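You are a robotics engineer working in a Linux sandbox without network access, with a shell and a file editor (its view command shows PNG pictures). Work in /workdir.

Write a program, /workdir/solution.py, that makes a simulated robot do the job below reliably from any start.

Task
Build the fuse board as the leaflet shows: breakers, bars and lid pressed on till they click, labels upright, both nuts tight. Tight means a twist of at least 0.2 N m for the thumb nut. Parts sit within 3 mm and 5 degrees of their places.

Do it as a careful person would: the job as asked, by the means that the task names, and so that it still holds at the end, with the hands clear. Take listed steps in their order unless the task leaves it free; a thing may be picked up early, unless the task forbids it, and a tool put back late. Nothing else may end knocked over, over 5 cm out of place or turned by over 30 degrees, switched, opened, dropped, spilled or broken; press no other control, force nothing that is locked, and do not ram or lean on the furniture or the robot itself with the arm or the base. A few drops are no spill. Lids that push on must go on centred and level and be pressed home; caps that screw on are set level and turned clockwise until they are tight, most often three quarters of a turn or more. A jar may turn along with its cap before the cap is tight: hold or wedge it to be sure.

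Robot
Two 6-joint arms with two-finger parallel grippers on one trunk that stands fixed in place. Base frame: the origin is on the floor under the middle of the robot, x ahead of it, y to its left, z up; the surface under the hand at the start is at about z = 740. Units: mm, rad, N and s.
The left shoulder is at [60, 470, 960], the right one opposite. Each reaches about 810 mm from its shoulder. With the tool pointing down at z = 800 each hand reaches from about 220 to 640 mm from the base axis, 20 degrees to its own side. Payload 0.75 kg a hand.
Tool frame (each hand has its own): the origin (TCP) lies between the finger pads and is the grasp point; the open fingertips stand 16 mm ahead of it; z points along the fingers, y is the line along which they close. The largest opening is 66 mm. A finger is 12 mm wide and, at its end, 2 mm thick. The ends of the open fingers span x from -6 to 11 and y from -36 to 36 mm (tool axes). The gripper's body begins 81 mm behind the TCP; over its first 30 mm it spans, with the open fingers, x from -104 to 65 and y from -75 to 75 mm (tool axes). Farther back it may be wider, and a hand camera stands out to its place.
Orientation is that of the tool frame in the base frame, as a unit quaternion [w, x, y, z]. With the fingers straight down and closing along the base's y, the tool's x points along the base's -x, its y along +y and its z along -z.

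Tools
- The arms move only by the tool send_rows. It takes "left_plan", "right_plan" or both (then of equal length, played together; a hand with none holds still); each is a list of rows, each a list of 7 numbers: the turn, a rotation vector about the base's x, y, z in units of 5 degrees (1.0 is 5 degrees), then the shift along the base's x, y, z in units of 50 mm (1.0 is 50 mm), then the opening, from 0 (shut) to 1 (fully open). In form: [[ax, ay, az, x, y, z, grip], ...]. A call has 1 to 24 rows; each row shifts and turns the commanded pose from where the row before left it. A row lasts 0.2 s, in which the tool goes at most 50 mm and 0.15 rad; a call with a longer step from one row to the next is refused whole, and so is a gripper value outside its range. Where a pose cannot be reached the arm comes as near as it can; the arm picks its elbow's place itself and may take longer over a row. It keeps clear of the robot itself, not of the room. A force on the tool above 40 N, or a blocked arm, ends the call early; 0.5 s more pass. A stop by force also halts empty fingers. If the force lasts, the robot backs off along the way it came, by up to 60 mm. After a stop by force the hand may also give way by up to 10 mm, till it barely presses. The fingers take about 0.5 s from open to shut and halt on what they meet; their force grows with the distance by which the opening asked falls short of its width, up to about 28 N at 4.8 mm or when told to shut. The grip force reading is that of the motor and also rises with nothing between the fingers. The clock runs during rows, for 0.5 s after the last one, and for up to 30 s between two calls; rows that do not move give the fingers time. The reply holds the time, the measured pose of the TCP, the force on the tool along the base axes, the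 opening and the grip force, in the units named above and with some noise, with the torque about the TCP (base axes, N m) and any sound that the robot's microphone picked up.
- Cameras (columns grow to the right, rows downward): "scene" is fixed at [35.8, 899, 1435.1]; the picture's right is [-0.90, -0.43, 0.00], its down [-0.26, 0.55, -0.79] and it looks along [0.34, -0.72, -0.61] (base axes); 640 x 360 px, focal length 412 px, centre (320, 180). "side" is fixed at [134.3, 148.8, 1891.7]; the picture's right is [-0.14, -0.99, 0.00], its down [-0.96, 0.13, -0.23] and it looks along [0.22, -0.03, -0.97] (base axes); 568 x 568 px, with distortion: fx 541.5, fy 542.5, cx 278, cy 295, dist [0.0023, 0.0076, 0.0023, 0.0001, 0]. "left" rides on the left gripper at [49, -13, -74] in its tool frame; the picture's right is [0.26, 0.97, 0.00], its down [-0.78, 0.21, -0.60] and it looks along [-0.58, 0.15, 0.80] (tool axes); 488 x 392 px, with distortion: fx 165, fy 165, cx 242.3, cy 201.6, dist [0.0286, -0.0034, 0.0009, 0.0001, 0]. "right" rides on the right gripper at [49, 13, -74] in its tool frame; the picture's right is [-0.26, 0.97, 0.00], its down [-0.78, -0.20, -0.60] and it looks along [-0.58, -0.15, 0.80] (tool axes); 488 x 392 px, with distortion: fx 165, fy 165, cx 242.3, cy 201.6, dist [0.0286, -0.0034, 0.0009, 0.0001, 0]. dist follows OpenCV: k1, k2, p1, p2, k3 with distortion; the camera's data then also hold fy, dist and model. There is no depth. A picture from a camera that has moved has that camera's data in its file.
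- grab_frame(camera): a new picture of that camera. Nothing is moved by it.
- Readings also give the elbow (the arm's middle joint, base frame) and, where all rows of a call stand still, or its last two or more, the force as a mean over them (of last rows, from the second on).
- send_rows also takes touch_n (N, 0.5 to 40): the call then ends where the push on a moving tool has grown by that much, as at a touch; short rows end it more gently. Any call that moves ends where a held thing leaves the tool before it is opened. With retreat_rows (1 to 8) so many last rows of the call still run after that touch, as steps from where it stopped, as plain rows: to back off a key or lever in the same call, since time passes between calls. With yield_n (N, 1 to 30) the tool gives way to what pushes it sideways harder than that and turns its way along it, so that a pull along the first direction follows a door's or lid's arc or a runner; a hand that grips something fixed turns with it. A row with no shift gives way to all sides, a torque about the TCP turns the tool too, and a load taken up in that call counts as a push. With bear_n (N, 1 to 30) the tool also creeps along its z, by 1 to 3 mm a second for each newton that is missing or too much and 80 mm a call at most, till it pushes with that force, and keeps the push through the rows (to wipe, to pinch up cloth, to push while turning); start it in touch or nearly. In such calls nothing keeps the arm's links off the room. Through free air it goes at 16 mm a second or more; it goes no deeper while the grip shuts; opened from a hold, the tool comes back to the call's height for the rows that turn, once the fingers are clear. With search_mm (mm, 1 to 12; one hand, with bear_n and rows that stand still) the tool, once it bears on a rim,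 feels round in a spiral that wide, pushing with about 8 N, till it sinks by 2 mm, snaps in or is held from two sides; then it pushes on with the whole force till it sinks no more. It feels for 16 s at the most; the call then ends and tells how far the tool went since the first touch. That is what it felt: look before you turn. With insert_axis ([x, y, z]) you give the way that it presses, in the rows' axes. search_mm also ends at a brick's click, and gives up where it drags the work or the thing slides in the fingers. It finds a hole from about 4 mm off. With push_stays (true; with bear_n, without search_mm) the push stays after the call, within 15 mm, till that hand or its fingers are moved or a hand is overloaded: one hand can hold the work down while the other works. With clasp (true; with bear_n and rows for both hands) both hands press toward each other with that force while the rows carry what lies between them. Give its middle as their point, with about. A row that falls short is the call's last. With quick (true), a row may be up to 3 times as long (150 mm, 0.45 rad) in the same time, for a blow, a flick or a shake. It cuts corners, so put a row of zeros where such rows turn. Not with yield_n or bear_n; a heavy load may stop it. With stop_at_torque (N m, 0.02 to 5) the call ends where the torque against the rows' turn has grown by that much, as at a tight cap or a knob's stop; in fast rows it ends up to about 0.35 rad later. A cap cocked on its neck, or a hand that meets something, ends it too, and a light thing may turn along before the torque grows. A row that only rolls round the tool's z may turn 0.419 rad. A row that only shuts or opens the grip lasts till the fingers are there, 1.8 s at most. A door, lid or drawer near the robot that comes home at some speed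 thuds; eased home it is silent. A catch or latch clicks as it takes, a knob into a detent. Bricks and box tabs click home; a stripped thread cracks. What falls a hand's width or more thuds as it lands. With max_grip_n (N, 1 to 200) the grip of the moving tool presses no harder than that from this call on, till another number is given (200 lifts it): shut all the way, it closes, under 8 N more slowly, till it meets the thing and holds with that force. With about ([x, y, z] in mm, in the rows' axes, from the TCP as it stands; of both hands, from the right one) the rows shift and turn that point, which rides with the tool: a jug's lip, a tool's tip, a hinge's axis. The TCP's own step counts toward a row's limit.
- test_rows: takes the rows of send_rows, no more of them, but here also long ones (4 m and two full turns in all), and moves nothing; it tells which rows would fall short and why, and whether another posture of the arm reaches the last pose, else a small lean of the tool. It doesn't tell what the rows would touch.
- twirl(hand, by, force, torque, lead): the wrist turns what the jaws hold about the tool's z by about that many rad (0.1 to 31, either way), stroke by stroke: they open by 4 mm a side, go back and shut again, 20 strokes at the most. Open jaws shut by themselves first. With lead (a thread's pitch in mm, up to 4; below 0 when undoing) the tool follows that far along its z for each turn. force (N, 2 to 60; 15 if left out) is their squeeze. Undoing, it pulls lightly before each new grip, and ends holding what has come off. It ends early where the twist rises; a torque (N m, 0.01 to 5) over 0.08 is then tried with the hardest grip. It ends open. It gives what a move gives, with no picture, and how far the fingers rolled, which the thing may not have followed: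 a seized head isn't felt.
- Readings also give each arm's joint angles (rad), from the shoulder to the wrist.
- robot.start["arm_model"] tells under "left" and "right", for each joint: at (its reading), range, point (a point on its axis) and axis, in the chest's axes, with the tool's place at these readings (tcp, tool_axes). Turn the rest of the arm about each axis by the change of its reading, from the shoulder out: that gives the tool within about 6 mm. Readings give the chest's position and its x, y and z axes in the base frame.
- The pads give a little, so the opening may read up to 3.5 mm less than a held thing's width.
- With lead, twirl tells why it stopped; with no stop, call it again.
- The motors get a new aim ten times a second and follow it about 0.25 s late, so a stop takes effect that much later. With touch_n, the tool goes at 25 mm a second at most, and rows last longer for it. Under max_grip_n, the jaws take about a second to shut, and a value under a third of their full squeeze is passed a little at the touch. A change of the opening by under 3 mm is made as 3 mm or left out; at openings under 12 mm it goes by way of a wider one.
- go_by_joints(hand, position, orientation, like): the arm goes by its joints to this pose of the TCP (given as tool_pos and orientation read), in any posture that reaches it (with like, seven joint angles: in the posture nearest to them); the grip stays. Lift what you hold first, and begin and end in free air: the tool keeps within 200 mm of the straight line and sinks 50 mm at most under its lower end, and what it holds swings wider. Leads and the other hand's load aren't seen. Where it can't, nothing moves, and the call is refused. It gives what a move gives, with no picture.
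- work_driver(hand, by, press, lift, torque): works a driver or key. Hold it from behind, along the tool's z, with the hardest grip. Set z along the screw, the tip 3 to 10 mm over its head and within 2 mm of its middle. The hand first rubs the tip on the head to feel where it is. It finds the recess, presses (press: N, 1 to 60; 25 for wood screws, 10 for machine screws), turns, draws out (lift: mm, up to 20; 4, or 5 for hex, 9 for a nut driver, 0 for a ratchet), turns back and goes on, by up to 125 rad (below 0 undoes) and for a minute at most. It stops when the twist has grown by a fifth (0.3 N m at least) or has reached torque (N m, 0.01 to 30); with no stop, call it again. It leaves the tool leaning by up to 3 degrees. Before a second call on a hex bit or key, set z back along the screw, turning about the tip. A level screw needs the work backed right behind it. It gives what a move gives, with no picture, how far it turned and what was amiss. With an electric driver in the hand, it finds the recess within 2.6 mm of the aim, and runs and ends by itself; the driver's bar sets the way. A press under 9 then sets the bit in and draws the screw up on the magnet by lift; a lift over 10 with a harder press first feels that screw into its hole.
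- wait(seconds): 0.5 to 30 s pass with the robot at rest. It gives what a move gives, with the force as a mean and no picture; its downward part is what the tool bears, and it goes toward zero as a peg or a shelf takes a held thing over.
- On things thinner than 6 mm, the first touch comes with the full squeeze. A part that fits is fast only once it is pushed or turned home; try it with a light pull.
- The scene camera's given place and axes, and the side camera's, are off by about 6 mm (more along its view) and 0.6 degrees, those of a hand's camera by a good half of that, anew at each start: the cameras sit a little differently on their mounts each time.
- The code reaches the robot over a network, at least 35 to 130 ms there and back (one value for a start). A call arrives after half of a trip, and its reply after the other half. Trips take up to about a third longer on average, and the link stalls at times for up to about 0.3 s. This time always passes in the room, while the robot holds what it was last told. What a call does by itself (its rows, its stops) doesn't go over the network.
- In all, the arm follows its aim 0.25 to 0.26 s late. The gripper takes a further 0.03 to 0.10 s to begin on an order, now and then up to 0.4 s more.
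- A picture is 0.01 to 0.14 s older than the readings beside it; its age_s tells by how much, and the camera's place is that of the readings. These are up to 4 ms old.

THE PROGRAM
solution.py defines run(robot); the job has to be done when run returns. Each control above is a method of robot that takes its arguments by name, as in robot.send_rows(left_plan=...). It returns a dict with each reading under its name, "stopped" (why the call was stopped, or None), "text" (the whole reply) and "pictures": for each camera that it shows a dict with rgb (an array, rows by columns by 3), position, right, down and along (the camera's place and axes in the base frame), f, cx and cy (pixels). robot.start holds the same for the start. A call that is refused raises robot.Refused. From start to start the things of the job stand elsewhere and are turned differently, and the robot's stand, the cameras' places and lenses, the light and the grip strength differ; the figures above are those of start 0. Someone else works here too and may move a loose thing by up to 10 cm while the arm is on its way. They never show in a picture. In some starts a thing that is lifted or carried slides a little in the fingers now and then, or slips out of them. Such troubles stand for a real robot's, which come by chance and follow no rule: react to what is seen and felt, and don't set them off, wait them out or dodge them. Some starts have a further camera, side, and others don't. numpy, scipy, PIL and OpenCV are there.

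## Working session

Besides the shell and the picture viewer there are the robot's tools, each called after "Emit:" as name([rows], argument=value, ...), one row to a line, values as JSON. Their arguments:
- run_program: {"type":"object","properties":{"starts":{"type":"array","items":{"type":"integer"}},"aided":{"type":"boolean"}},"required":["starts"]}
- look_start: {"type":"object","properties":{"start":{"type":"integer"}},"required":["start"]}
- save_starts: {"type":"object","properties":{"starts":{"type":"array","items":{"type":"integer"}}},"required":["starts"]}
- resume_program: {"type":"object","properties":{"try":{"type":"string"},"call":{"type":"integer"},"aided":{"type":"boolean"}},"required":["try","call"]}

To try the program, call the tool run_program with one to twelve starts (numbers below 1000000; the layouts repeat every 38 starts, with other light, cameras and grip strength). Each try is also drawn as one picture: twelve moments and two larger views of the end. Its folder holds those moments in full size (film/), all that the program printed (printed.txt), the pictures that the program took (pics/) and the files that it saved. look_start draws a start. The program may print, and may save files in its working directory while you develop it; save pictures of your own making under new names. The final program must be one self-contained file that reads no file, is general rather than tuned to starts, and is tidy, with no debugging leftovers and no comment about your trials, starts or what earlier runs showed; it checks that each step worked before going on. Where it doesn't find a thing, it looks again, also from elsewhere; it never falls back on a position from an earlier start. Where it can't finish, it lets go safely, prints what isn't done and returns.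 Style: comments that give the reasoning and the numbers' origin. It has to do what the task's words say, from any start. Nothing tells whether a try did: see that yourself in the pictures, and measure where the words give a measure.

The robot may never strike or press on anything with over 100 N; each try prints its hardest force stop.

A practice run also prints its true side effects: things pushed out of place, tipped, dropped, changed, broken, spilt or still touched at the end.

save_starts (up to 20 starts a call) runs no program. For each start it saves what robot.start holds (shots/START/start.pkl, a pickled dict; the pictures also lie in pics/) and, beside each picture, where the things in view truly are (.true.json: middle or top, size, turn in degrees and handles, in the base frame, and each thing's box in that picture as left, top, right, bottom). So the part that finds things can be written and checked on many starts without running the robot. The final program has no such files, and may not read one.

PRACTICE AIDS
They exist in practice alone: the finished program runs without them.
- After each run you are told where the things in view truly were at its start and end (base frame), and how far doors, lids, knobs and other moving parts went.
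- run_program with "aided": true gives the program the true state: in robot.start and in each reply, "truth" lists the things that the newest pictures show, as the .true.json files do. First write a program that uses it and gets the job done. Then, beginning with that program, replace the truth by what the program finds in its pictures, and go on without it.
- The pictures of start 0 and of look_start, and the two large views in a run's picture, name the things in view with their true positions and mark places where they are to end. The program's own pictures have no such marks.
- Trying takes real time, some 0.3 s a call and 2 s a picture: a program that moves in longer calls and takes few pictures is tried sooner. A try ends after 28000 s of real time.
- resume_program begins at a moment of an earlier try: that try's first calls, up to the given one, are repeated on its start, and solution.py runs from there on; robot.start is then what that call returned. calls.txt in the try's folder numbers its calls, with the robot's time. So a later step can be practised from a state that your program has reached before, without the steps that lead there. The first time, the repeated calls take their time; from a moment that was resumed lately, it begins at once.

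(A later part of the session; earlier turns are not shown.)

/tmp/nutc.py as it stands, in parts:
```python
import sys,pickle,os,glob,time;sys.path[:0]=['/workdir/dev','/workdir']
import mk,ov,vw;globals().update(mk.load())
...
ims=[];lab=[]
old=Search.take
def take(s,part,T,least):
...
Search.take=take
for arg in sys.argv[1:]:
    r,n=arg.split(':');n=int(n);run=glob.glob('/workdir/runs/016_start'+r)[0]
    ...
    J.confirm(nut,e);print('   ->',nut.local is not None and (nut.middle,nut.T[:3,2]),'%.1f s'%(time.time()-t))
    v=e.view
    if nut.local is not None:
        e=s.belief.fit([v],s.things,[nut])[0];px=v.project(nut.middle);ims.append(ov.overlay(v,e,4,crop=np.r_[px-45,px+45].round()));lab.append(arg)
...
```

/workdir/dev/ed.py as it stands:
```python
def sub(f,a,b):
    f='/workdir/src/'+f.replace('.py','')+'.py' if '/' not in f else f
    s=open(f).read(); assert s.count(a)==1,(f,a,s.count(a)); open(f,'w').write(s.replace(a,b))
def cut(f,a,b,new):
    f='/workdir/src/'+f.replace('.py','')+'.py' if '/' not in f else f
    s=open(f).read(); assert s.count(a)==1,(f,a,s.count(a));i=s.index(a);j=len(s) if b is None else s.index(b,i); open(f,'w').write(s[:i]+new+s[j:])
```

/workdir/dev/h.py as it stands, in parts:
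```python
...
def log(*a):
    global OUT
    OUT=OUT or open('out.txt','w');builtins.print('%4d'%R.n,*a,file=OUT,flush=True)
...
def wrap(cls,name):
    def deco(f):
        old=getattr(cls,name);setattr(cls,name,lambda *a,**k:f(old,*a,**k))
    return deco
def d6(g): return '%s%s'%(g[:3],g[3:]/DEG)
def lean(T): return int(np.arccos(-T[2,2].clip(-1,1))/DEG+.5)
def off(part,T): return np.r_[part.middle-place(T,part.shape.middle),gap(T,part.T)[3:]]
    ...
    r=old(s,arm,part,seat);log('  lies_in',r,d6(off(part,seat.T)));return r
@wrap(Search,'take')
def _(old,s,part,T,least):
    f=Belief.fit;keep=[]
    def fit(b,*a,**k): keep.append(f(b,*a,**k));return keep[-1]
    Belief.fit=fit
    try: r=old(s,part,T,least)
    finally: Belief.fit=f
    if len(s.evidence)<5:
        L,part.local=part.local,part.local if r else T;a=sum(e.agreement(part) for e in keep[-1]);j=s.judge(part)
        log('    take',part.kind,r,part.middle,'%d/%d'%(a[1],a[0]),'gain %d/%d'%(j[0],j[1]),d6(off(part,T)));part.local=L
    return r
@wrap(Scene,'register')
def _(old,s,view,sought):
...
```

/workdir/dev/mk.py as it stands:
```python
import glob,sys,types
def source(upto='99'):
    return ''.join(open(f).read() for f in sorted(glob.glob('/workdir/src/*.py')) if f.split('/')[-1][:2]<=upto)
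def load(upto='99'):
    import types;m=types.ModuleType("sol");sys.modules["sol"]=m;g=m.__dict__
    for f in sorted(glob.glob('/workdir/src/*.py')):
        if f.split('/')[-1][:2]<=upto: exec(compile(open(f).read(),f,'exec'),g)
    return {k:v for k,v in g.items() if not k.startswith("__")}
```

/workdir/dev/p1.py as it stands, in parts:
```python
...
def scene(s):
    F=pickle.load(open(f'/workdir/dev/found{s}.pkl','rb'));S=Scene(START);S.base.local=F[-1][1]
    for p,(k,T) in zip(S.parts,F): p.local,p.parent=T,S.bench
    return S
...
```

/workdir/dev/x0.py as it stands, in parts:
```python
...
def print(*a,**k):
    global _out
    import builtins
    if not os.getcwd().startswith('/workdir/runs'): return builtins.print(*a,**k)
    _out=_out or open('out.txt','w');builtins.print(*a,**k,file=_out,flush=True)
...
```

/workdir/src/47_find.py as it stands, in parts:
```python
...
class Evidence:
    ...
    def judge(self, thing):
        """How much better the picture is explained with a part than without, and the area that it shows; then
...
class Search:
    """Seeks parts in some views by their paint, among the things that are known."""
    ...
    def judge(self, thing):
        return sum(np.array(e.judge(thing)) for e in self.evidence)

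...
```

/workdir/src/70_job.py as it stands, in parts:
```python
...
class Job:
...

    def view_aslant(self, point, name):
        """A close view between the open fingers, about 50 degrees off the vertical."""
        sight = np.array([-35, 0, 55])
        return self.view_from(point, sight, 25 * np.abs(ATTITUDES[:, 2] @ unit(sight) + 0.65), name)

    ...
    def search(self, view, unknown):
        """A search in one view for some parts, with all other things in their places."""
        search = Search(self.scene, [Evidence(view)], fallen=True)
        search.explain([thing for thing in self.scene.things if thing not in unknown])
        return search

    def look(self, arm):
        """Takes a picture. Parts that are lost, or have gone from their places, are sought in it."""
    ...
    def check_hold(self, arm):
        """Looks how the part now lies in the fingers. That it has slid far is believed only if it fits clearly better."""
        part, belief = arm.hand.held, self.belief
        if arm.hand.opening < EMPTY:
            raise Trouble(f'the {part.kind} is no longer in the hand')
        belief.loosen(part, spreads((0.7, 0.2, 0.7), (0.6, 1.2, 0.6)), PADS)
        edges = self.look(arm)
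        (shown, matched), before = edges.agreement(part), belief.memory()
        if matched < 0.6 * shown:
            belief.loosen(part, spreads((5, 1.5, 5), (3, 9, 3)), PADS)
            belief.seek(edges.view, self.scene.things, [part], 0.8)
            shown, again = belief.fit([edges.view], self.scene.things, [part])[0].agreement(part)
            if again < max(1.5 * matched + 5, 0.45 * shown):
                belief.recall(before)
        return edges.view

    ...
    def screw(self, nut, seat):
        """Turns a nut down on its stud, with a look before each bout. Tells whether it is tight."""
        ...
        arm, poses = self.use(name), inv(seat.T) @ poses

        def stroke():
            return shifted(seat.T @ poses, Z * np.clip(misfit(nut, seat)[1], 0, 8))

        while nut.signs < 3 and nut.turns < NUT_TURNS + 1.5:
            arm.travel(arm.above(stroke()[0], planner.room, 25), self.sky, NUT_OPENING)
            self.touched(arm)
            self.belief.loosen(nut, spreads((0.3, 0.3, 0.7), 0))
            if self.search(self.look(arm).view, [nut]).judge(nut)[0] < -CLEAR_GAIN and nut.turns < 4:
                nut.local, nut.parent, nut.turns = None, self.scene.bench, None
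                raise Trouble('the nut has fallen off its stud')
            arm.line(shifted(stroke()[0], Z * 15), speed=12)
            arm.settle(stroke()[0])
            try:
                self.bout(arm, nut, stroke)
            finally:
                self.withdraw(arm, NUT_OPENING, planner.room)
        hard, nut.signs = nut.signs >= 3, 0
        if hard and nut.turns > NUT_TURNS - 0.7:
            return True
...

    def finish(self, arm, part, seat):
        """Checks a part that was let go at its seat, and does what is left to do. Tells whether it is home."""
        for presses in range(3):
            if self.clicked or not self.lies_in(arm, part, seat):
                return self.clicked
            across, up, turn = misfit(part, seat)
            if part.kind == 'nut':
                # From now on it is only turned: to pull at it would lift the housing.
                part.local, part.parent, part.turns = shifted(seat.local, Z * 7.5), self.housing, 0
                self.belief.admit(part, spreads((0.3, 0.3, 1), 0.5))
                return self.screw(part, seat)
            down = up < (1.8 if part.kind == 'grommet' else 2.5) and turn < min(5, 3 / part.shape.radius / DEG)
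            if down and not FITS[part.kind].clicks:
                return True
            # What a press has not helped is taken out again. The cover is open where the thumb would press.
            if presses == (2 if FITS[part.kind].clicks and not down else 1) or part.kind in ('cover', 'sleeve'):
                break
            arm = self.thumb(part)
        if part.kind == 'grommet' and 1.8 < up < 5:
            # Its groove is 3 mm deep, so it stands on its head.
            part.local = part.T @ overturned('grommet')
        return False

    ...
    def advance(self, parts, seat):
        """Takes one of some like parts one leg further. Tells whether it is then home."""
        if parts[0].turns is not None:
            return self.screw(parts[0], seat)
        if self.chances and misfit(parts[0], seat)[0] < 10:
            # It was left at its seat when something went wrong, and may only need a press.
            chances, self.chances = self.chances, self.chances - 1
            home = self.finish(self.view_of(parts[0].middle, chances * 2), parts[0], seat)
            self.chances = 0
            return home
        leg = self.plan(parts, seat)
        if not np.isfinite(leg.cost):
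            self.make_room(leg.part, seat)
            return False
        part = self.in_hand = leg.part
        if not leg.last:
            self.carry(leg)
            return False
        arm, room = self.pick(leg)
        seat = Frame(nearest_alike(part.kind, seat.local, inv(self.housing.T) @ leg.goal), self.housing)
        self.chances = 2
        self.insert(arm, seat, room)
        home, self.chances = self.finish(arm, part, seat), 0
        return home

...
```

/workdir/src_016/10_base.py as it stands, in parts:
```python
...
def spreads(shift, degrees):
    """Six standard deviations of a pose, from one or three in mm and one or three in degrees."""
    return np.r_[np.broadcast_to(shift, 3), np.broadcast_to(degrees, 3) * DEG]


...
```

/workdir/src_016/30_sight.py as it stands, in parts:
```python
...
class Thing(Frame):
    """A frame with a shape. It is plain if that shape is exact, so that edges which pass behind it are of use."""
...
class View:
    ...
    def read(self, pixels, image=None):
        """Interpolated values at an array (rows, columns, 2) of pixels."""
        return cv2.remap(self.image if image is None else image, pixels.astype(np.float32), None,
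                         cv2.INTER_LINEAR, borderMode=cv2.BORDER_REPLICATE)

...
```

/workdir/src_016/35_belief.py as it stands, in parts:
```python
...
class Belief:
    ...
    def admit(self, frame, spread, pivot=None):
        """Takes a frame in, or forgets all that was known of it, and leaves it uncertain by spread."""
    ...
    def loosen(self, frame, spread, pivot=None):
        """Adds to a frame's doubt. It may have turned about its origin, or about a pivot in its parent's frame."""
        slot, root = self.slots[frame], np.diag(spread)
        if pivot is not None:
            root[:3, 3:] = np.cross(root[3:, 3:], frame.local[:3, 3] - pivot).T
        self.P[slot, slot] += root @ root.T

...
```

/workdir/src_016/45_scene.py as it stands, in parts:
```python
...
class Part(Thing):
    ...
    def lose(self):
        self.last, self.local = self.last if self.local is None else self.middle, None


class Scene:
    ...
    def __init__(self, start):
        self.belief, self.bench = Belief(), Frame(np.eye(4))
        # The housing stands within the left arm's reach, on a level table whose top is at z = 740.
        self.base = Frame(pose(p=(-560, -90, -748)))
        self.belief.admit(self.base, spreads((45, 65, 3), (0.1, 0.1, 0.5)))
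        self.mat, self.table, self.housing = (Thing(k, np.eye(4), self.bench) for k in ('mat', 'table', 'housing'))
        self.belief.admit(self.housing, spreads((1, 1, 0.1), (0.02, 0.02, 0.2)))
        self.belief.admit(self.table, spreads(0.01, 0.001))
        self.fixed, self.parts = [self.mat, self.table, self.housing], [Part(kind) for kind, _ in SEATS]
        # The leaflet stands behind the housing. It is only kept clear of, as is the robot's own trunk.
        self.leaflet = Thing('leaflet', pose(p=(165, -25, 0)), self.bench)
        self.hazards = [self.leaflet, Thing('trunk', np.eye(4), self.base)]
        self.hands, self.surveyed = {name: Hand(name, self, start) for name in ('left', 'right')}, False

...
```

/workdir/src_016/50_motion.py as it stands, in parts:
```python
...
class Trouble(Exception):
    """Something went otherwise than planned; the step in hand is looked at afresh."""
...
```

```bash
cd /workdir; cat src/50_motion.py
```

```text
# ---------------------------------------------------------------- moving an arm

# A joint trails its command by this much (rad) for friction, whichever way it last went.
FRICTION = np.array([2.8, 21, 7, 2.6, 4, 3.9]) * 1e-3
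# The joints' stiffness in N m / rad, from how the force reading grows as the command goes beyond a touch.
STIFFNESS = np.array([190, 330, 280, 95, 46, 13])
# The shoulder's range ends just beyond this.
SHOULDER_END = 1.215


class Trouble(Exception):
    """Something went otherwise than planned; the step in hand is looked at afresh."""


class Stop(Trouble):
    """The robot has ended a move for the force that it felt."""


def eased(path, lengths):
    """Rows along a path whose legs take so many rows each at full speed. The first and last go at half speed."""
    way = np.r_[0, np.cumsum(lengths + 1e-9)]
    steps = np.ones(int(np.ceil(way[-1] + 0.9)))
    steps[[0, -1]] = 0.5
    marks = np.cumsum(steps) / steps.sum() * way[-1]
    return np.stack([np.interp(marks, way, column) for column in path.T], 1)


class Arm:
    """Drives one hand. The commands lead the wanted joint angles by what sag and friction will take off them."""

    def __init__(self, robot, scene, name):
        self.robot, self.scene, self.name = robot, scene, name
        self.hand, self.tool = scene.hands[name], scene.hands[name].tool
        self.way, self.bias, self.grip, self.clicks = np.zeros(6), np.zeros(6), 1.0, 0
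        self.in_step, self.free = False, False
        self.note(robot.start)
        self.aim = self.tool.q + self.sag(self.tool.q)

    def note(self, reply):
        # The tool's pose is read more finely than the joints are.
        rough = read_joints(reply, self.name)
        self.tool.q = np.clip(self.tool.solve(read_pose(reply, self.name)), rough - 0.02, rough + 0.02)
        self.reply, self.hand.opening = reply, reply[self.name + '_opening']
        self.clicks += bool(re.search('heard.*snap', reply['text']))

    def call(self, control, **arguments):
        try:
            self.note(getattr(self.robot, control)(**arguments))
        except self.robot.Refused as refusal:
            raise Trouble(f'{control} was refused: {refusal}')

    def sag(self, q):
        """What the arm's weight takes off each joint, as measured: in mrad, by levers in units of 100 mm."""
        T, axes, points = self.tool.chain(q)
        lever = lambda joint, point: np.cross(point - points[joint], -Z) @ axes[joint] / 100
        elbow, wrist, tip = points[2], points[3], T[:3, 3]
        return 1e-3 * np.array([0, -31.9 - 11 * lever(1, elbow) + 5.3 * lever(1, wrist), 11.8 - 5.8 * lever(2, wrist),
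                                -4 * lever(3, tip), -0.5 - 3.1 * lever(4, tip), 1])

    def sync(self):
        """Rows only add to the command, which is unknown at the start and after a stop; this sets it outright."""
        T = self.tool.chain(self.aim)[0]
        x, y, z, w = Rotation.from_matrix(T[:3, :3]).as_quat()
        self.call('go_by_joints', hand=self.name, position=T[:3, 3].tolist(), orientation=[w, x, y, z],
                  like=np.insert(self.aim, 2, 0).tolist())
        self.in_step = True

    def send(self, aims, opening=None):
        """Plays commanded joint angles, one a row."""
        T = self.tool.chain(np.vstack([self.aim, aims]))[0]
        rows = np.c_[turn_of(T[1:, :3, :3] @ T[:-1, :3, :3].swapaxes(1, 2)) / (5 * DEG),
                     np.diff(T[:, :3, 3], axis=0) / 50,
                     np.full(len(aims), self.grip if opening is None else min(opening / OPEN, 1))]
        for first in range(0, len(rows), 24):
            part = rows[first:first + 24]
            quick = bool(norm(part[:, :3], axis=1).max() * 5 * DEG > 0.148)
            self.call('send_rows', **{self.name + '_plan': part.tolist()}, quick=quick)
            self.aim, self.grip = aims[first + len(part) - 1], part[-1, 6]
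            if self.reply['stopped'] or 'out of reach' in self.reply['text']:
                self.aim, self.in_step = self.tool.q + self.sag(self.tool.q), False
                why = self.reply['stopped'] or 'out of reach'
                raise (Stop if 'force' in why else Trouble)(f'the {self.name} arm fell short: {why}')

    def follow(self, path, speed=42, pause=0, rest=1, opening=None, force=np.zeros(3), touch=False):
        """Takes the joints along a path of readings, at speed mm a row, with some still rows before and after.
        Unless the hand may touch something, it learns from where they come to rest."""
        start, path = self.tool.q, np.vstack([self.tool.q, path])
        T = self.tool.chain(path)[0]
        turns = norm(turn_of(T[1:, :3, :3] @ T[:-1, :3, :3].swapaxes(1, 2)), axis=1)
        shifts, tilts = (norm(np.diff(T[:, :3, k], axis=0), axis=1) for k in (3, 2))
        # Turns count as so many mm a rad. The light last joint may go fastest.
        lengths = shifts, 350 * tilts, 165 * turns, np.abs(np.diff(path, axis=0) * (260, 260, 260, 200, 200, 150)).max(1)
        wanted = eased(path, np.max(lengths, 0) / speed)
        # What the last command had beyond the model is kept in the joints that go on the same way.
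        aims, way, lead = [], self.way, self.aim - start - self.sag(start) - self.bias - FRICTION * self.way
        lead, self.free = np.clip(lead, -0.008, 0.008) * self.free, False
        for q, step in zip(wanted, np.diff(wanted, axis=0, prepend=[start])):
            self.way = np.clip(self.way + step / 0.001, -1, 1)
            lead = lead * np.where(np.abs(step) > 0.0005, 0.8, 1) * (np.abs(self.way + way) > 0.5)
            aims.append(q + self.sag(q) + self.bias + FRICTION * self.way + lead + self.strain(q, force))
        self.send(self.within_limits(np.array([self.aim] * pause + aims + aims[-1:] * rest)), opening)
        self.free = self.in_step and not touch
        if self.free:
            gone = np.minimum(np.abs(self.tool.q - start) / 0.004, 1) * np.abs(self.way)
            self.bias += 0.1 * gone * np.clip(wanted[-1] + lead - self.tool.q, -0.006, 0.006) - 0.01 * self.bias

    def within_limits(self, aims):
        """Halves rows that would go further than a row may: 50 mm, and 0.45 rad if it is quick."""
        aims[:, 1] = np.minimum(aims[:, 1], SHOULDER_END)
        for _ in range(5):
            T = self.tool.chain(np.vstack([self.aim, aims]))[0]
            steps = np.array([gap(a, b) for a, b in zip(T, T[1:])])
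            long = np.flatnonzero((norm(steps[:, :3], axis=1) > 49.5) | (norm(steps[:, 3:], axis=1) > 0.44))
            if not len(long):
                return aims
            aims = np.insert(aims, long, (np.vstack([self.aim, aims])[long] + aims[long]) / 2, 0)
        raise Trouble(f'the {self.name} arm has no smooth way there')

    def straight(self, A, B):
        """Joint readings along the straight way from one true pose to another."""
        step = gap(A, B)
        count = int(max(norm(step[:3]) / 6, norm(step[3:]) / 0.04)) + 1
        return self.tool.joints(nudged(A, np.outer(np.arange(1, count + 1) / count, step)))

    def reaches(self, T):
        """Whether a pose is nearly within the limits, or at least no further beyond them than the hand is now."""
        return self.tool.margin(self.tool.joints(T)) > min(-0.12, self.tool.margin(self.tool.q) - 0.02)

    def line(self, *stops, speed=20, **options):
        path = np.vstack([self.straight(A, B) for A, B in zip([self.tool.T, *stops], stops)])
        if not self.reaches(stops[-1]) or np.abs(np.diff(path, axis=0)).max(initial=0) > 1:
            raise Trouble(f'the {self.name} arm can not reach there')
        self.follow(path, speed, **options)

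    def settle(self, T):
        """Goes straight to T, and once more if friction has left the hand over 2 mm off."""
        self.line(T, speed=10)
        if norm(gap(self.tool.T, T)[:3]) > 2:
            self.line(T, speed=10)

    def outline(self):
        """Balls round the open hand and what it holds, in the tool's frame."""
        held = self.hand.held
        if held is None:
            return balls_at(OPEN), RADII
        skin = place(held.local, held.shape.skin)
        return np.vstack([balls_at(self.hand.opening), skin]), np.r_[RADII, np.zeros(len(skin), int)]

    def above(self, T, room, least, way=Z):
        """The first pose over T, by least mm or more, with room all round; or the last that the arm reaches."""
        heights = np.arange(0, 160, 5)
        poses, (points, radii) = shifted(T, np.outer(heights, way)), self.outline()
        enough = (room.headroom(place(poses, points), radii, 10) > 5) & (heights >= least)
        beyond = self.tool.margin(self.tool.joints(poses[1:])) < -0.06
        return poses[(enough | np.r_[beyond, True]).argmax()]

    def travel(self, T, sky, opening=None):
        """Goes straight up, across by the joints, and straight down to T. The shoulder lifts it over what is high."""
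        if not self.reaches(T):
            raise Trouble(f'the {self.name} arm can not reach there')
        if not self.in_step:
            self.line(self.above(self.tool.T, sky, 0))
            self.sync()
        start, (points, radii) = self.tool.T, self.outline()
        ends = np.array([self.above(start, sky, 0), self.above(T, sky, 0)])
        way, lifts = np.linspace(*self.tool.joints(ends), 25), np.outer(np.arange(0, 0.5, 0.025), np.eye(6)[1])
        poses = self.tool.at(way[:, None] - lifts).reshape(-1, 4, 4)
        needed = lifts[np.minimum(sky.headroom(place(poses, points), radii, 10), 3).reshape(25, -1).argmax(1)]
        needed = (needed - 0.03 * np.abs(np.arange(25) - np.arange(25)[:, None])[..., None]).max(1)
        way[1:-1] -= needed[1:-1]
        self.follow(np.vstack([self.straight(start, ends[0]), way, self.straight(ends[1], T)]),
                    34 if self.hand.held else 44, opening=opening)
        # Friction alone seldom leaves the hand this far off: the command may not be what it is thought to be.
        if norm(gap(self.tool.T, T)[:3]) > 6:
            self.bias /= 2
            with contextlib.suppress(Trouble):
                self.sync()

    def strain(self, q, force):
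        """By how much the commands must lead the joints for the pads to push with a force."""
        T, axes, points = self.tool.chain(q)
        return dot(np.array(axes), np.cross(place(T, PADS) - points, force)) / 1000 / STIFFNESS

    def press(self, T, force, rows=3, rest=1):
        """Pushes straight down at pose T. A command that merely lay lower would also push sideways, and slide."""
        q, self.free = self.tool.joints(T), False
        self.way = np.clip((self.tool.joints(shifted(T, -Z * 3)) - q) / 0.001, -1, 1) * (force > 0)
        aim = q + self.sag(q) + self.bias + FRICTION * self.way + self.strain(q, -Z * force)
        self.send(self.within_limits(np.vstack([np.linspace(self.aim, aim, rows + 1)[1:]] + [aim] * rest)))

    @property
    def load(self):
        return norm(self.reply[self.name + '_contact_force'])

    @property
    def twist(self):
        """The torque on the hand against a turn that is clockwise from above."""
        return self.reply[self.name + '_wrist_torque'][2]

    def jaws(self, opening):
        self.send(np.tile(self.aim, (2, 1)), opening)

    def look(self):
        picture = self.robot.grab_frame(camera=self.name)['pictures'][self.name]
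        return self.scene.see(self.hand, picture)
```

```bash
cd /workdir; cat > /tmp/e4.py <<'E'
import sys;sys.path[:0]=['/workdir/dev']
from ed import *
sub('45_scene',"""        # The leaflet stands behind""","""        for part in self.parts:
            self.belief.admit(part, np.zeros(6))
        # The leaflet stands behind""")
sub('70_job',"""            if self.search(self.look(arm).view, [nut]).judge(nut)[0] < -CLEAR_GAIN and nut.turns < 4:
                nut.local, nut.parent, nut.turns = None, self.scene.bench, None
                raise Trouble('the nut has fallen off its stud')
""","""            self.look(arm)
""")
sub('70_job',"""            self.belief.loosen(nut, spreads((0.3, 0.3, 0.7), 0))
""","""            self.belief.loosen(nut, spreads((0.3, 0.3, 0.3), 0))
""")
sub('70_job',"""        if parts[0].turns is not None:
            return self.screw(parts[0], seat)
""","""        if parts[0].turns is not None:
            return self.still_on(parts[0]) and self.screw(parts[0], seat)
""")
sub('70_job',"""    def finish(self, arm, part, seat):""","""    def still_on(self, nut):
        \"\"\"Looks whether a nut that has given trouble is still on its stud.\"\"\"
        if self.search(self.look(self.view_aslant(nut.middle)).view, [nut]).judge(nut)[0] < -CLEAR_GAIN:
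            nut.lose()
            nut.parent, nut.turns = self.scene.bench, None
        return nut.turns is not None

    def finish(self, arm, part, seat):""")
sub('70_job',"def view_aslant(self, point, name):","def view_aslant(self, point, name=None):")
cut('/workdir/dev/h.py',"@wrap(Search,'take')","@wrap(Scene,'register')","""@wrap(Search,'take')
def _(old,s,part,poses,least):
    f=Search.fit;keep=[]
    def fit(b,p,T): r=f(b,p,T);keep.append((r,p.T,T));return r
    Search.fit=fit
    try: r=old(s,part,poses,least)
    finally: Search.fit=f
    if len(s.evidence)<5:
        sh,T,T0=max(keep,key=lambda k:k[0]);t=Thing(part.kind,T);j=s.judge(t)
        log('    take',part.kind,r,t.middle,'share %.2f of %d'%(sh,len(keep)),'tilt',180-lean(T),'gain %d/%d'%(j[0],j[1]),d6(off(t,T0)))
    return r
""")
E
./py /tmp/e4.py; cat > /tmp/p.py <<'E'
s=open('/tmp/nutc.py').read()
i=s.index('old=Search.take');j=s.index('for arg in')
s=s[:i]+'''old=Search.fit
def fit(s,p,T):
    r=old(s,p,T);ALL.append((round(r,2),p.middle,p.T[:3,2]));return r
Search.fit=fit;ALL=[]
'''+s[j:]
s=s.replace("    v=e.view\n","    v=e.view;[print('      ',*a) for a in sorted(ALL,key=lambda a:-a[0])[:5]];ALL.clear()\n")
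open('/tmp/nutc.py','w').write(s)
E
./py /tmp/p.py; ./py /tmp/nutc.py 116:818 133:619 116:735 101:634 100:562 101:768 133:536 100:499
```

```text
116:818 [-184.3 -444.4    3.9] [0.1 1.  0. ] [83.  31.2]
   -> (array([-183.8, -442.5,    4.6]), array([-0., -1., -0.])) 0.7 s
       0.61 [-183.8 -442.5    4.6] [-0. -1. -0.]
       0.6 [-183.7 -442.5    4.6] [-0.1 -1.  -0. ]
       0.45 [-186.  -443.7    4.4] [0.4 0.9 0. ]
       0.37 [-184.9 -444.5    3.9] [0.2 1.  0. ]
       0.37 [-182.7 -444.7    4.3] [-0.4  0.9 -0. ]
133:619 [ -28.1 -436.2    0.4] [-0.  0.  1.] [91.  50.3]
   -> (array([ -28.4, -433.3,    4. ]), array([ 0., -1.,  0.])) 1.2 s
       0.74 [ -28.4 -433.3    4. ] [ 0. -1.  0.]
       0.73 [ -28.3 -433.3    4. ] [ 0. -1.  0.]
       0.72 [ -28.5 -433.3    4.1] [ 0.1 -1.   0. ]
       0.57 [ -28.2 -438.2    4. ] [-0.  1. -0.]
       0.54 [ -28.  -438.2    4. ] [-0.1  1.  -0. ]
116:735 [-104.1 -459.     0.9] [0. 0. 1.] [88.2 74.5]
   -> (array([-104.1, -459. ,    0.9]), array([0., 0., 1.])) 0.1 s
101:634 [-123.6 -168.8    9.4] [0. 0. 1.] [70.  65.8]
   -> (array([-123.6, -168.8,    9.4]), array([0., 0., 1.])) 0.1 s
100:562 [ -60.6 -418.     1.2] [-0.  0.  1.] [103.   97.3]
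   -> (array([ -60.6, -418. ,    1.2]), array([-0.,  0.,  1.])) 0.1 s
101:768 [ -58.3 -416.7    2.9] [ 0.1 -0.   1. ] [99.  95.7]
   -> (array([ -58.3, -416.7,    2.9]), array([ 0.1, -0. ,  1. ])) 0.4 s
133:536 [-146.6 -185.7    9.4] [0. 0. 1.] [92.  85.3]
   -> (array([-146.6, -185.7,    9.4]), array([0., 0., 1.])) 0.1 s
100:499 [-218.2 -169.6    9.4] [0. 0. 1.] [94. 87.]
   -> (array([-218.2, -169.6,    9.4]), array([0., 0., 1.])) 0.1 s
```

View /workdir/v/a.png

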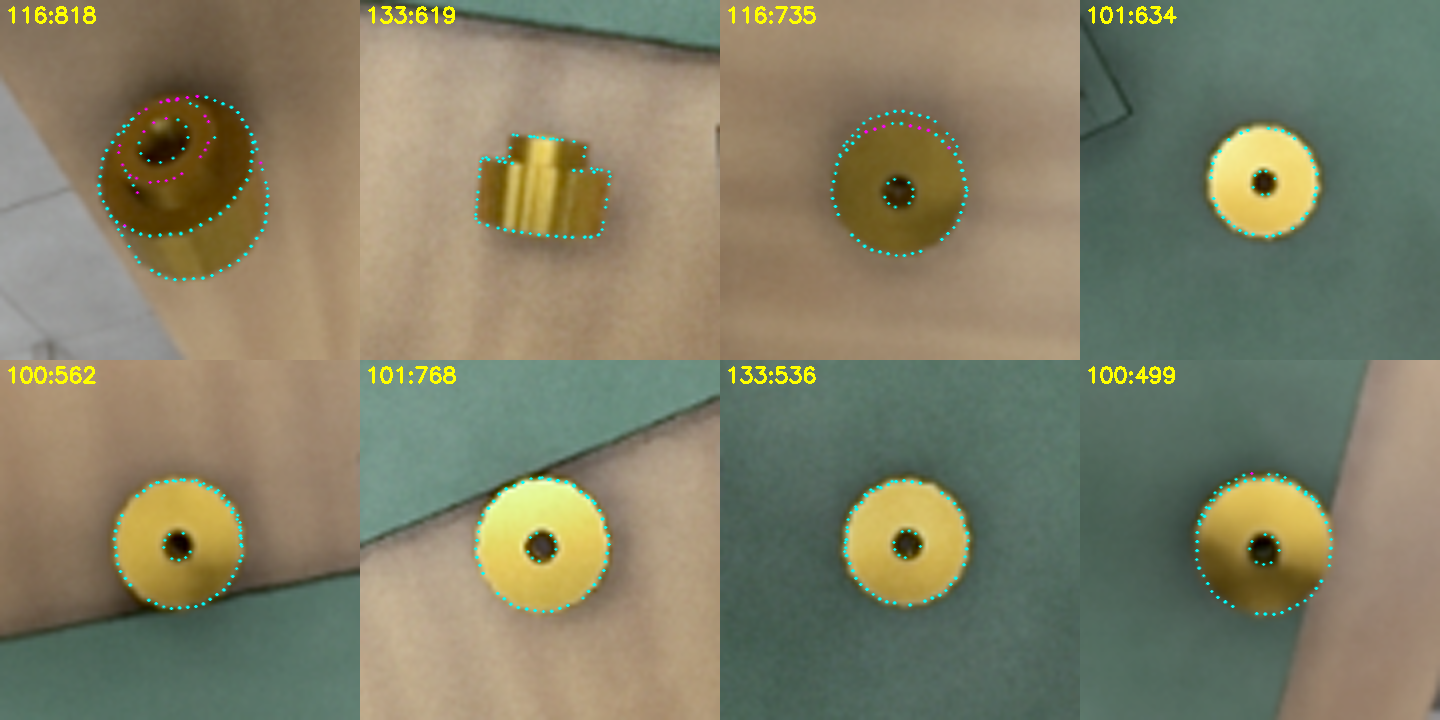

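```bash
cd /workdir; awk '$1>=308 && $1<=442' runs/016_start101/out.txt | cut -c1-175 | grep -v "take .* False" | grep -v "^ *[0-9]* *hold \[" | head -150
```

```text
 308    >> ['heard: snap']
 308     press 20 F [4.8, -2.6, 14.7] z 71.7  part [0.6 1.7 0. ][-0.3 -0.1  0.1]
 311     line err [0.  0.1 0.5] 
 311   inserted True
 311 == blue t 529 wall 774 wait 707 pics 64
 311  pick blue right cost 23 at [  47.2 -202.6   38.8] tilt 0 w 44 pad [ 0.   0.  58.5] lean 22 > 22 to [-172.8 -228.8    0. ] False
 314    look r fixed 0.68 hand [-1.5 -0.5 -1.3] blue 184/228 moved [0.2 0.3 0. ][ 0.1 -0.  -0.7] 
 315     line err [ 0.4  1.5 -0.1] 
 316     line err [-1.3  0.8 -2.2] 
 317     line err [-0.4 -0.  -3. ] 
 318     holds 44.2 32.4
 318   put
 320    look r fixed 0.63 hand [0.5 1.8 0.9] blue 121/162 moved [1.7 0.3 1.7][-0.8 -0.5  0.4] 
 321     line err [ 0.3 -0.1  2.3] 
 324     line err [0.3 1.5 3. ] 
 324  pick blue left cost 13 at [-173.1 -228.8   37.9] tilt 0 w 44 pad [ 0.   0.  58.5] lean 30 > 30 to [ -1.6 -24.9   5.5] True
 327    look l fixed 0.71 hand [1.1 0.4 0.7] blue 154/174 moved [0.7 0.4 0.1][-0.1 -0.1 -0.1] 
 328     line err [ 0.3 -1.2  2.3] 
 329     line err [0.6 0.1 1.2] 
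 330     holds 44.2 32.3
 333    look l fixed 0.83 hand [-1.1 -0.4 -0.6] blue 92/112 moved [-1.3 -0.9 -0.2][-0.3  0.1 -0.3]  part [ 1.3 -3.4 83.5][ 0.1  0.3 -0. ]
 334     line err [ 0.   0.3 -0.7]  part [ 2.1 -2.8 42.6][-0.   0.5  0.3]
 335    look l fixed 0.82 hand [ 0.1 -0.1  0.2] blue 93/115 moved [0.1 0.  0. ][ 0.3 -0.1 -0.1]  part [ 2.3 -2.7 42.6][0.2 0.4 0.2]
 336     line err [0.8 0.4 0.2]  part [ 3.2 -2.8 38.5][0.2 0.2 0.2]
 337     line err [-0.6  0.7 -1.6]  part [ 1.4 -2.4 21.7][0.3 0.5 0.4]
 338     line err [-0.1  1.  -2.5]  part [-0.2  1.2 14.9][0.4 0.3 0.1]
 339    look l fixed 0.80 hand [-0.  -0.1 -0.2] blue 95/117 moved [-0.  -0.  -0.4][ 0.2 -0.1  0.2]  part [-0.2  1.2 14.5][0.7 0.2 0.2]
 340     line err [-1.4  0.4 -1.8]  part [-1.4  0.4 10.6][-0.1 -0.  -0.1]
 341     line err [0.3 0.2 0.2]  part [ 0.2  0.2 10.6][-0.2  0.1 -0.2]
 342     line err [0.4 0.1 4.7]  part [0.5 0.2 6.7][-0.4  0.2 -0.1]
 343     press 12 F [5.3, -3.6, 7.2] z 75.1  part [0.6 0.3 4.9][-0.5  0.1  0.1]
 344     press 20 F [8.2, -5.9, 12.8] z 70.0  part [-0.4  2.8 -0.1][-0.3  0.4 -0.1]
 345     press 28 F [4.8, -3.2, 22.9] z 69.7  part [-0.2  2.6 -0.4][-0.6  0.4  0. ]
 346     press 36 F [18.7, -12.7, 28.9] z 69.5  part [-0.3  2.5 -0.6][-0.7  0.4 -0. ]
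 347     line err [-1.2 -0.4 -5.7]  part [-0.9 -1.3 11.7][ 0.3  0.7 -0. ]
 348    look l fixed 0.76 hand [ 0.  -0.1  0.1] blue 87/118 moved [ 0.2 -0.1  0.2][-0.1 -0.4 -0. ]  part [-0.8 -1.5 11.9][ 0.2  0.2 -0.1]
 349     line err [0.6 0.4 2.1]  part [ 1.5 -0.8 14.5][0.2 0.1 0.2]
 350     line err [-0.2 -0.3  4.2]  part [ 0.7 -1.7  6.2][-0.2 -0.1  0.6]
 351     line err [ 0.1  0.4 -2.6]  part [-0.3  1.2 14.8][ 0.  -0.2  0.2]
 352    look l fixed 0.80 hand [-0.1  0.  -0.1] blue 94/116 moved [-0.1  0.1 -0.1][ 0.3 -0.1 -0.1]  part [-0.9  1.8 14.7][ 0.3 -0.3 -0.2]
 353     line err [ 0.7  0.  -0.7]  part [-0.   0.6 11.7][ 0.2 -0.2 -0.3]
 354     line err [-0.1 -1.6  4.6]  part [-0.6 -1.1  6.7][-0.1 -0.6 -0.2]
 355     press 12 F [6.9, -5.4, 9.3] z 75.2  part [-0.4 -0.4  5.1][-0.2 -0.3  0.2]
 356     press 20 F [9.3, -5.2, 13.3] z 73.2  part [-0.1  1.   3.2][-0.2  0.   0.3]
 357     press 28 F [10.6, -7.6, 19.1] z 69.9  part [-0.5  2.7 -0.1][ 0.  0. -0.]
 358     press 36 F [10.8, -7.9, 26.2] z 69.7  part [-0.5  2.8 -0.3][ 0.  0. -0.]
 359    >> ['stopped in row 4 (left hand): the force on the tool passed its limit at 40 N (the readings are from after the stop); the commanded']
 360     line err [-0.4  0.2 -8.5]  part [-1.7  3.3 86.8][ 0.4  0.9 -0.1]
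 361     sync l [ 0.3 -0.4  5.6]
 363    look l fixed 0.81 hand [ 0.5  0.1 -0. ] blue 95/120 moved [ 0.4 -0.3  0.7][-1.1  0.3  0.2]  part [ 2.8 -5.7 86.7][-1.2  0.1  0.1]
 364     line err [ 0.8  1.  -0.3]  part [ 2.3 -1.2 43. ][ 0.  -0.  -0.2]
 365    look l fixed 0.82 hand [-0.  -0.3 -0.1] blue 91/112 moved [ 0.1 -0.3 -0.5][ 0.3 -0.3 -0.2]  part [ 2.3 -1.4 42.6][ 0.3 -0.3 -0.5]
 366     line err [-0.5 -0.1  0.1]  part [ 1.  -2.3 38.4][-0. -0.  0.]
 367     line err [-0.7 -0.  -1. ]  part [ 0.7 -2.2 22.3][ 0.   0.2 -0. ]
 368     line err [-1.   1.4 -3.7]  part [-0.9  1.4 13.7][ 0.1  0.3 -0.1]
 369    look l fixed 0.79 hand [-0.3 -0.   0.5] blue 94/116 moved [-0.3  0.   0.5][ 0.1 -0.1 -0. ]  part [-1.1  1.4 14.2][ 0.1  0.2 -0.1]
 370     line err [0.4 0.6 1.4]  part [ 0.5  0.5 13.8][ 0.   0.1 -0.1]
 371     line err [-0.5 -0.4  4.7]  part [-0.3 -0.5  6.8][-0.2 -0.  -0.3]
 372     press 5 F [7.9, -4.6, 9.0] z 75.8  part [-0.1 -0.6  6. ][-0.5  0.1 -0.3]
 373    look l fixed 0.77 hand [ 0.   0.  -0.2] blue 92/115 moved [-0.1  0.   0.4][-0.3  0.2  0.2]  part [-0.2 -0.5  6.4][-0.8  0.2 -0. ]
 376     line err [ 1.  -1.   2.4] 
 376   inserted False
 377    look l fixed 0.83 hand [ 0.1 -0.  -0.4] blue 129/157 moved [ 0.7  2.  -0.4][-2.9 -1.   0. ] 
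 379    look l fixed 0.72 hand [-0.1  0.7  0.2] blue 106/134 moved [-0.2 -0.  -0.5][-0.1  0.5 -0. ] 
 379   lies_in True [0.  1.6 5.7][-3.8 -0.3 -0. ]
 379   thumb
 381    look l fixed 0.77 hand [ 0.3 -0.6 -0. ] blue 116/148 moved [-0.  0.  0.][-0.2  0.  -0. ] 
 382     line err [-1.2 -0.8  1.4] 
 383     press 12 F [-0.6, -0.7, 11.7] z 90.0 
 384     press 20 F [7.7, -6.5, 19.4] z 88.3 
 385     press 28 F [6.6, -5.3, 23.9] z 87.8 
 386     press 36 F [16.3, -12.7, 28.2] z 87.3 
 388     line err [ 0.1 -1.5 -0. ] 
 389    look l fixed 0.77 hand [ 0.2  0.1 -0.2] blue 114/134 moved [-1.5  0.5 -2.7][-1.2 -2.2  0.2] 
 391    look l fixed 0.71 hand [0.  0.1 0.1] blue 100/125 moved [-0.1 -0.1 -0.4][0.1 0.2 0.2] 
 391   lies_in True [-1.5  1.9  2.7][-5.1 -2.2  0.3]
 391   thumb
 393    look l fixed 0.79 hand [ 0.1 -0.1  0.3] blue 79/107 moved [-0.  -0.1  0. ][ 0.  -0.1  0.2] 
 394     line err [0.8 0.5 1.9] 
 395     press 12 F [7.7, -3.4, 13.9] z 87.7 
 396     press 20 F [17.5, -10.3, 18.8] z 87.2 
 397     press 28 F [8.7, -5.9, 20.3] z 87.0 
 398    >> ['stopped in row 4 (left hand): the force on the tool passed its limit at 40 N (the readings are from after the stop); the commanded']
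 399     line err [-1.7  0.3 -7.1] 
 400    look l fixed 0.80 hand [ 0.3  0.2 -0.2] blue 70/83 moved [ 0.6 -0.5 -0.1][0.6 0.8 0.7] 
 401     line err [ 0.3 -0.1  0.9] 
 402     sync l [-0.1 -0.5  1.6]
 404    look l fixed 0.72 hand [-0.2 -0.  -0.1] blue 101/130 moved [-0.  -0.1 -0.6][ 0.4  0.1 -0.4] 
 404   lies_in True [-0.8  1.5  2. ][-4.1 -1.5  0.8]
 404  pick blue left cost 17 at [ -1.8 -24.4  43.3] tilt 4 w 44 pad [ 0.  -3.  58.5] lean 34 > 30 to [ -1.  -25.9   5.4] True
 406    look l fixed 0.66 hand [ 0.3  0.8 -0.1] blue 101/123 moved [ 0.1  0.1 -0. ][ 0.2  0.2 -0.8] 
 407     line err [0.3 0.3 1.4] 
 408     line err [-1.3  0.3 -0.1] 
 409     holds 44.2 31.9
 411     sync l [ 0.1 -0.1  0.3]
 412    look l fixed 0.59 hand [ 0.7 -0.3  0.1] blue 166/240 moved [ 1.  -0.8  0.3][-1.6 -0.7  0.1]  part [ 1.4 -4.2 79.5][-1.1 -0.4 -0.2]
 413     line err [-0.1  0.6 -0.3]  part [ 1.9 -2.4 43. ][ 0.1  0.  -0.1]
 414    look l fixed 0.64 hand [-0.2 -0.1 -0.1] blue 156/208 moved [-0.2 -0.3 -0.1][-0.1 -0.2  0.2]  part [ 1.8 -2.7 42.8][ 0.  -0.2  0.1]
 415     line err [ 0.3  0.  -0.4]  part [ 2.2 -3.  37.9][-0.  -0.2  0.1]
 416     line err [-0.5 -0.1 -0.1]  part [ 1.3 -3.2 23.2][-0.2 -0.2  0. ]
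 417     line err [-0.7  1.1 -2.5]  part [-0.9  1.4 14.9][ 0.1 -0.   0. ]
 418    look l fixed 0.62 hand [-0.1 -0.  -0.3] blue 102/139 moved [-0.1  0.2 -0.2][ 0.3 -0.1  0. ]  part [-1.   1.6 14.6][ 0.4 -0.1  0.1]
 419     line err [ 0.5 -1.   0.9]  part [ 0.5 -1.3 13.3][ 0.2 -0.1  0.1]
 420     line err [-0.6 -0.1 -0.9]  part [-0.7 -0.2  9.5][ 0.3 -0.   0. ]
 421     line err [1.4 0.3 3.8]  part [ 1.5 -0.2  5.8][-0.  -0.2  0.6]
 422     press 12 F [-1.1, 0.5, 7.9] z 75.5  part [0.9 0.9 4.2][-0.4 -0.1  0.2]
 423     press 20 F [18.5, -11.7, 18.0] z 74.5  part [1.  1.5 3.2][-0.5 -0.   0.3]
 424     press 28 F [23.1, -14.4, 22.7] z 74.3  part [1.  1.7 3. ][-0.4  0.   0.2]
 425    look l fixed 0.58 hand [-0.2  0.2  0.9] blue 78/106 moved [-0.4 -0.3  0.9][-0.8  0.5 -0.6]  part [0.4 1.3 3.9][-1.1  0.5 -0.4]
 428     line err [0.6 0.1 0.2] 
 428   inserted False
 429    look l fixed 0.68 hand [ 0.3  0.1 -0.8] blue 133/150 moved [ 0.   0.8 -0.8][ 1.1 -0.1  0.3] 
 431    look l fixed 0.71 hand [ 0.2 -0.5  0.9] blue 103/136 moved [ 0.1 -0.4  0.1][-0.2 -0.2  0.2] 
 431   lies_in True [0.5 1.8 3.9][-0.3  0.3  0.2]
 431   thumb
 433    look l fixed 0.76 hand [ 0.2 -0.4 -0. ] blue 69/86 moved [-0.1  0.   0. ][-0.  -0.1  0.1] 
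 434     line err [-0.2  0.1  1.8] 
 435     press 12 F [8.2, -5.2, 12.8] z 89.2 
 436     press 20 F [16.6, -11.6, 18.2] z 87.2 
 437     press 28 F [14.0, -8.8, 22.7] z 87.0 
 438    >> ['heard: snap']
 438     press 36 F [6.2, -4.8, 25.9] z 86.7 
 440     line err [-0.8  0.1  1.1] 
 440 == green t 715 wall 1068 wait 991 pics 92
 440  pick green right cost 22 at [ -62.7 -273.    38.9] tilt 0 w 44 pad [ 0.   0.  58.5] lean 8 > 8 to [-183.  -222.3    0. ] False
```

```bash
cd /workdir; grep -h "^ *[0-9]* == " runs/016_start116/out.txt | cut -c1-60 | tr '\n' ';'; echo; awk '($1>=150 && $1<=215)' runs/016_start116/out.txt | cut -c1-165 | grep -v "take .* False" | grep -v "line err \[[^p]*$" | head -70; head -c 600 runs/016_start116/calls.txt
```

```text
  72 == slide housing [-95.7  43.6   0. ] t 150 [('blank', a; 102 == grommet t 205 wall 330 wait 267 pics 28; 119 == grommet t 230 wall 367 wait 302 pics 32; 148 == grommet t 271 wall 425 wait 358 pics 39; 164 == neutral t 295 wall 455 wait 386 pics 43; 214 == earth t 378 wall 559 wait 486 pics 53; 245 == main t 427 wall 622 wait 546 pics 58; 303 == trip t 525 wall 749 wait 665 pics 69; 345 == orange t 594 wall 841 wait 752 pics 76; 413 == blue t 699 wall 998 wait 903 pics 90; 462 == blue t 778 wall 1095 wait 995 pics 100; 498 == green t 842 wall 1171 wait 1068 pics 106; 533 == green t 904 wall 1251 wait 1145 pics 112; 580 == blank t 976 wall 1347 wait 1237 pics 122; 605 == comb t 1018 wall 1407 wait 1295 pics 126; 633 == sleeve t 1063 wall 1468 wait 1353 pics 133; 665 == sleeve t 1125 wall 1549 wait 1426 pics 139; 703 == cover t 1190 wall 1634 wait 1508 pics 147; 732 == nut t 1231 wall 1705 wait 1576 pics 154; 815 == nut t 1413 wall 1984 wait 1850 pics 163;1014 == lid t 1852 wall 2829 wait 2690 pics 175;1041 == slide cover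 [ 86.6 -57.6   0. ] t 1894 [];
 150     register 4 True 0.64 [ 3.9 -2.4  0. ][ 0.  -0.   0.2] [ 0.1 -0.1  0. ][ 0.  -0.  -0.1]
 150     register 3 False 0.61 [ 0.3  0.3 -0. ][ 0.  0. -0.] [ 0.3  1.  -0. ][-0.   0.   0.2]
 150    look l fixed 0.38 hand [-0.9  0.2  1.2] grommet 51/72 moved [-0.8 -0.5  0. ][ 0.  -0.   0.1] 
 153     holds 11.9 32.6
 155    look l fixed 0.69 hand [ 0.  -0.5 -1.2] grommet 43/52 moved [-0.   0.  -1.6][ 0.2 -0.6 -0.3]  part [-2.5 -0.  43.2][ 0.1 -0.6 -0.5]
 155     hold [-0.6  0.1  0.3][ 0.5 -0.1  0.3]  shade 1.07
 156     line err [-1.2  0.4 -1.9]  part [-1.4  0.4 31.1][ 0.1 -0.5 -0.7]
 157    look l fixed 0.65 hand [-0.2  0.  -0.3] grommet 44/52 moved [-0.2  0.1 -0.5][-0.  -0.3 -0.1]  part [-1.5  0.6 30.6][ 0.1 -0.9 -0.8]
 157     hold [-0.1  0.   0.2][0.3 0.1 0.2]  shade 1.10
 158     line err [0.6 0.3 0.3]  part [ 0.4  0.2 28.3][ 0.1 -0.9 -0.8]
 159     line err [-1.1  0.4  0.3]  part [-1.3  0.3 13.3][-0.  -0.7 -0.4]
 160     line err [ 0.7 -0.4  0.7]  part [ 0.6 -0.5 -0.3][-0.4 -0.9 -0.6]
 163   inserted False
 164    look l fixed 0.61 hand [-0.1 -0.4 -0.2] grommet 44/55 moved [ 0.1 -0.1 -0.2][ 0.9 -0.9 -0.6] 
 164   lies_in True [ 0.  -1.  -0.3][ 0.3 -1.6 -1.3]
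 164 == neutral t 295 wall 455 wait 386 pics 43
 164  pick neutral left cost 23 at [-131.7  165.1    6.8] tilt 89 w 55 pad [ 0.  0. 22.] lean 14 > 15 to [-195.9  177.1    7. ] False
 166    look l fixed 0.75 hand [0.2 1.6 0.6] neutral 127/165 moved [ 0.4  0.4 -0. ][-0.1 -0.2 -0.2] 
 170     holds 54.7 32.5
 170   put
 172    look l fixed 0.61 hand [0.1 0.1 0.4] neutral 73/137 moved [ 0.1 -0.2 -0.4][ 3.  -0.4  0.2] 
 172     hold [-0.6  0.   1.1][-0.2  3.  -0.2] refused [-0.6  0.1  1.2][-0.5  3.5 -0.4] 
 176  pick neutral left cost 14 at [-196.6  161.2    7. ] tilt 90 w 55 pad [-2.5  0.  22. ] lean 45 > 45 to [59.2 51.1  6.9] True
 178    look l fixed 0.53 hand [-1.1 -0.3 -0.5] neutral 114/191 moved [-1.1 -0.4 -0. ][-0.3 -0.   0.3] 
 181     holds 54.7 32.9
 183    look l fixed 0.57 hand [-0.3 -0.1 -0.9] neutral 115/150 moved [ 2.7  0.1 -1.6][0.7 2.5 0.3]  part [ 2.3  0.9 30.6][0.8 2.7 0.4]
 183     hold [-1.9  0.2  2.7][-0.6  2.5  0.1]  
 184     line err [ 0.6 -1.1  1.7]  part [ 0.6 -1.1 20.5][-0.3  0.1  0.2]
 185    look l fixed 0.51 hand [-0.   0.2 -0.4] neutral 113/149 moved [ 0.8  0.4 -0.7][0.3 0.9 0.4]  part [ 1.4 -0.7 19.8][-0.1  1.   0.6]
 185     hold [-0.5  0.1  0.8][-0.4  0.8 -0.1]  
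 186     line err [ 0.   0.8 -0.3]  part [-0.   0.8 13.4][-0.3  0.3  0.2]
 187     line err [ 2.1 -3.4  8.9]  part [ 2.4 -3.5  8.1][-0.8 -0.6  0.1]
 188     line err [-0.2  1.2 -1.6]  part [-1.1  2.8 17.2][0.3 0.2 0.3]
 189    look l fixed 0.54 hand [ 0.1  0.1 -0.3] neutral 96/132 moved [-0.8  0.1 -0.3][0.1 1.3 0.1]  part [-1.6  2.6 16.9][0.4 1.5 0.3]
 189     hold [ 0.4 -0.  -0.7][ 0.   1.3 -0. ]  
 189 !! neutral: the neutral has turned in the fingers
 189   recover
 190   put
 192    look l fixed 0.61 hand [ 0.3 -0.3  1.2] neutral 125/190 moved [ 0.1 -1.   2.2][-4.1  1.7  0.2] 
 192     hold [ 0.8  0.1 -1.3][ 0.2 -4.3  0. ]  
 196  pick neutral left cost 15 at [-188.2  164.6    7. ] tilt 90 w 55 pad [-2.5  0.  22. ] lean 52 > 38 to [59.  51.8  6.9] True
 198    look l fixed 0.54 hand [-0.5 -0.5 -0.7] neutral 169/235 moved [-0.9  0.6 -0.2][ 0.1 -0.3 -0.7] 
 201     holds 54.7 32.7
 204    look l fixed 0.65 hand [0.7 0.1 0.3] neutral 141/213 moved [ 1.7 -0.2 -0.6][ 0.2 -4.8 -0.4]  part [ 1.1  2.9 31.9][ 0.1 -4.9 -0.3]
 204     hold [-0.2  0.2  1.3][-0.   4.6  0.2]  
 205     line err [ 0.   0.9 -2.1]  part [ 0.1  0.9 16.7][ 0.1 -0.2 -0.3]
 206    look l fixed 0.64 hand [ 0.  -0.2 -0.2] neutral 153/227 moved [-1.1 -0.3 -0.7][-0.3  3.6 -0.1]  part [-1.1  0.6 16. ][-0.2  3.4 -0.3]
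 206     hold [-0.8  0.1 -0.1][-0.2 -3.6 -0.1]  
 207     line err [-0.4  0.5 -2.5]  part [-0.5  0.5 11.3][-0.   0.2 -0.1]
 208     line err [ 0.6 -0.6  1.7]  part [ 0.7 -0.5  0.7][ 0.1  0.1 -0.1]
 209     press 12 F [3.0, -1.3, 9.1] z 32.4  part [ 0.6 -0.5 -1.8][ 0.2 -0.  -0.4]
 210     press 20 F [10.1, -7.5, 14.7] z 32.1  part [ 0.3 -0.5 -2.1][ 0.3 -0.2 -0.2]
 211    >> ['heard: snap']
 211     press 28 F [9.2, -7.4, 16.9] z 31.1  part [-0.6 -0.3 -3.1][ 0.6 -0.2 -0.3]
 214   inserted True
 214 == earth t 378 wall 559 wait 486 pics 53
 214  pick earth left cost 27 at [-192.7  -98.1    6.3] tilt 90 w 55 pad [ 0.  0. 22.] lean 1 > 0 to [-188.8  136.5    7. ] False
1 1.9 s go_by_joints
2 3.2 s go_by_joints
3 6.4 s send_rows
4 8.7 s send_rows
5 8.8 s grab_frame
6 12.1 s send_rows
7 12.3 s grab_frame
8 17.0 s send_rows
9 17.2 s grab_frame
10 19.0 s send_rows
11 19.1 s grab_frame
12 22.3 s send_rows
13 25.6 s send_rows
14 25.8 s grab_frame
15 28.0 s send_rows
16 28.1 s grab_frame
17 31.0 s send_rows
18 31.2 s grab_frame
19 33.6 s send_rows
20 33.7 s grab_frame
21 53.5 s send_rows
22 56.5 s send_rows
23 56.7 s grab_frame
24 62.4 s send_rows
25 65.3 s send_rows
26 65.5 s grab_frame
27 67.3 s send_rows
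28 69.1 s send_rows
29 70.4 s send_rows
30 73.5 s send_row
```

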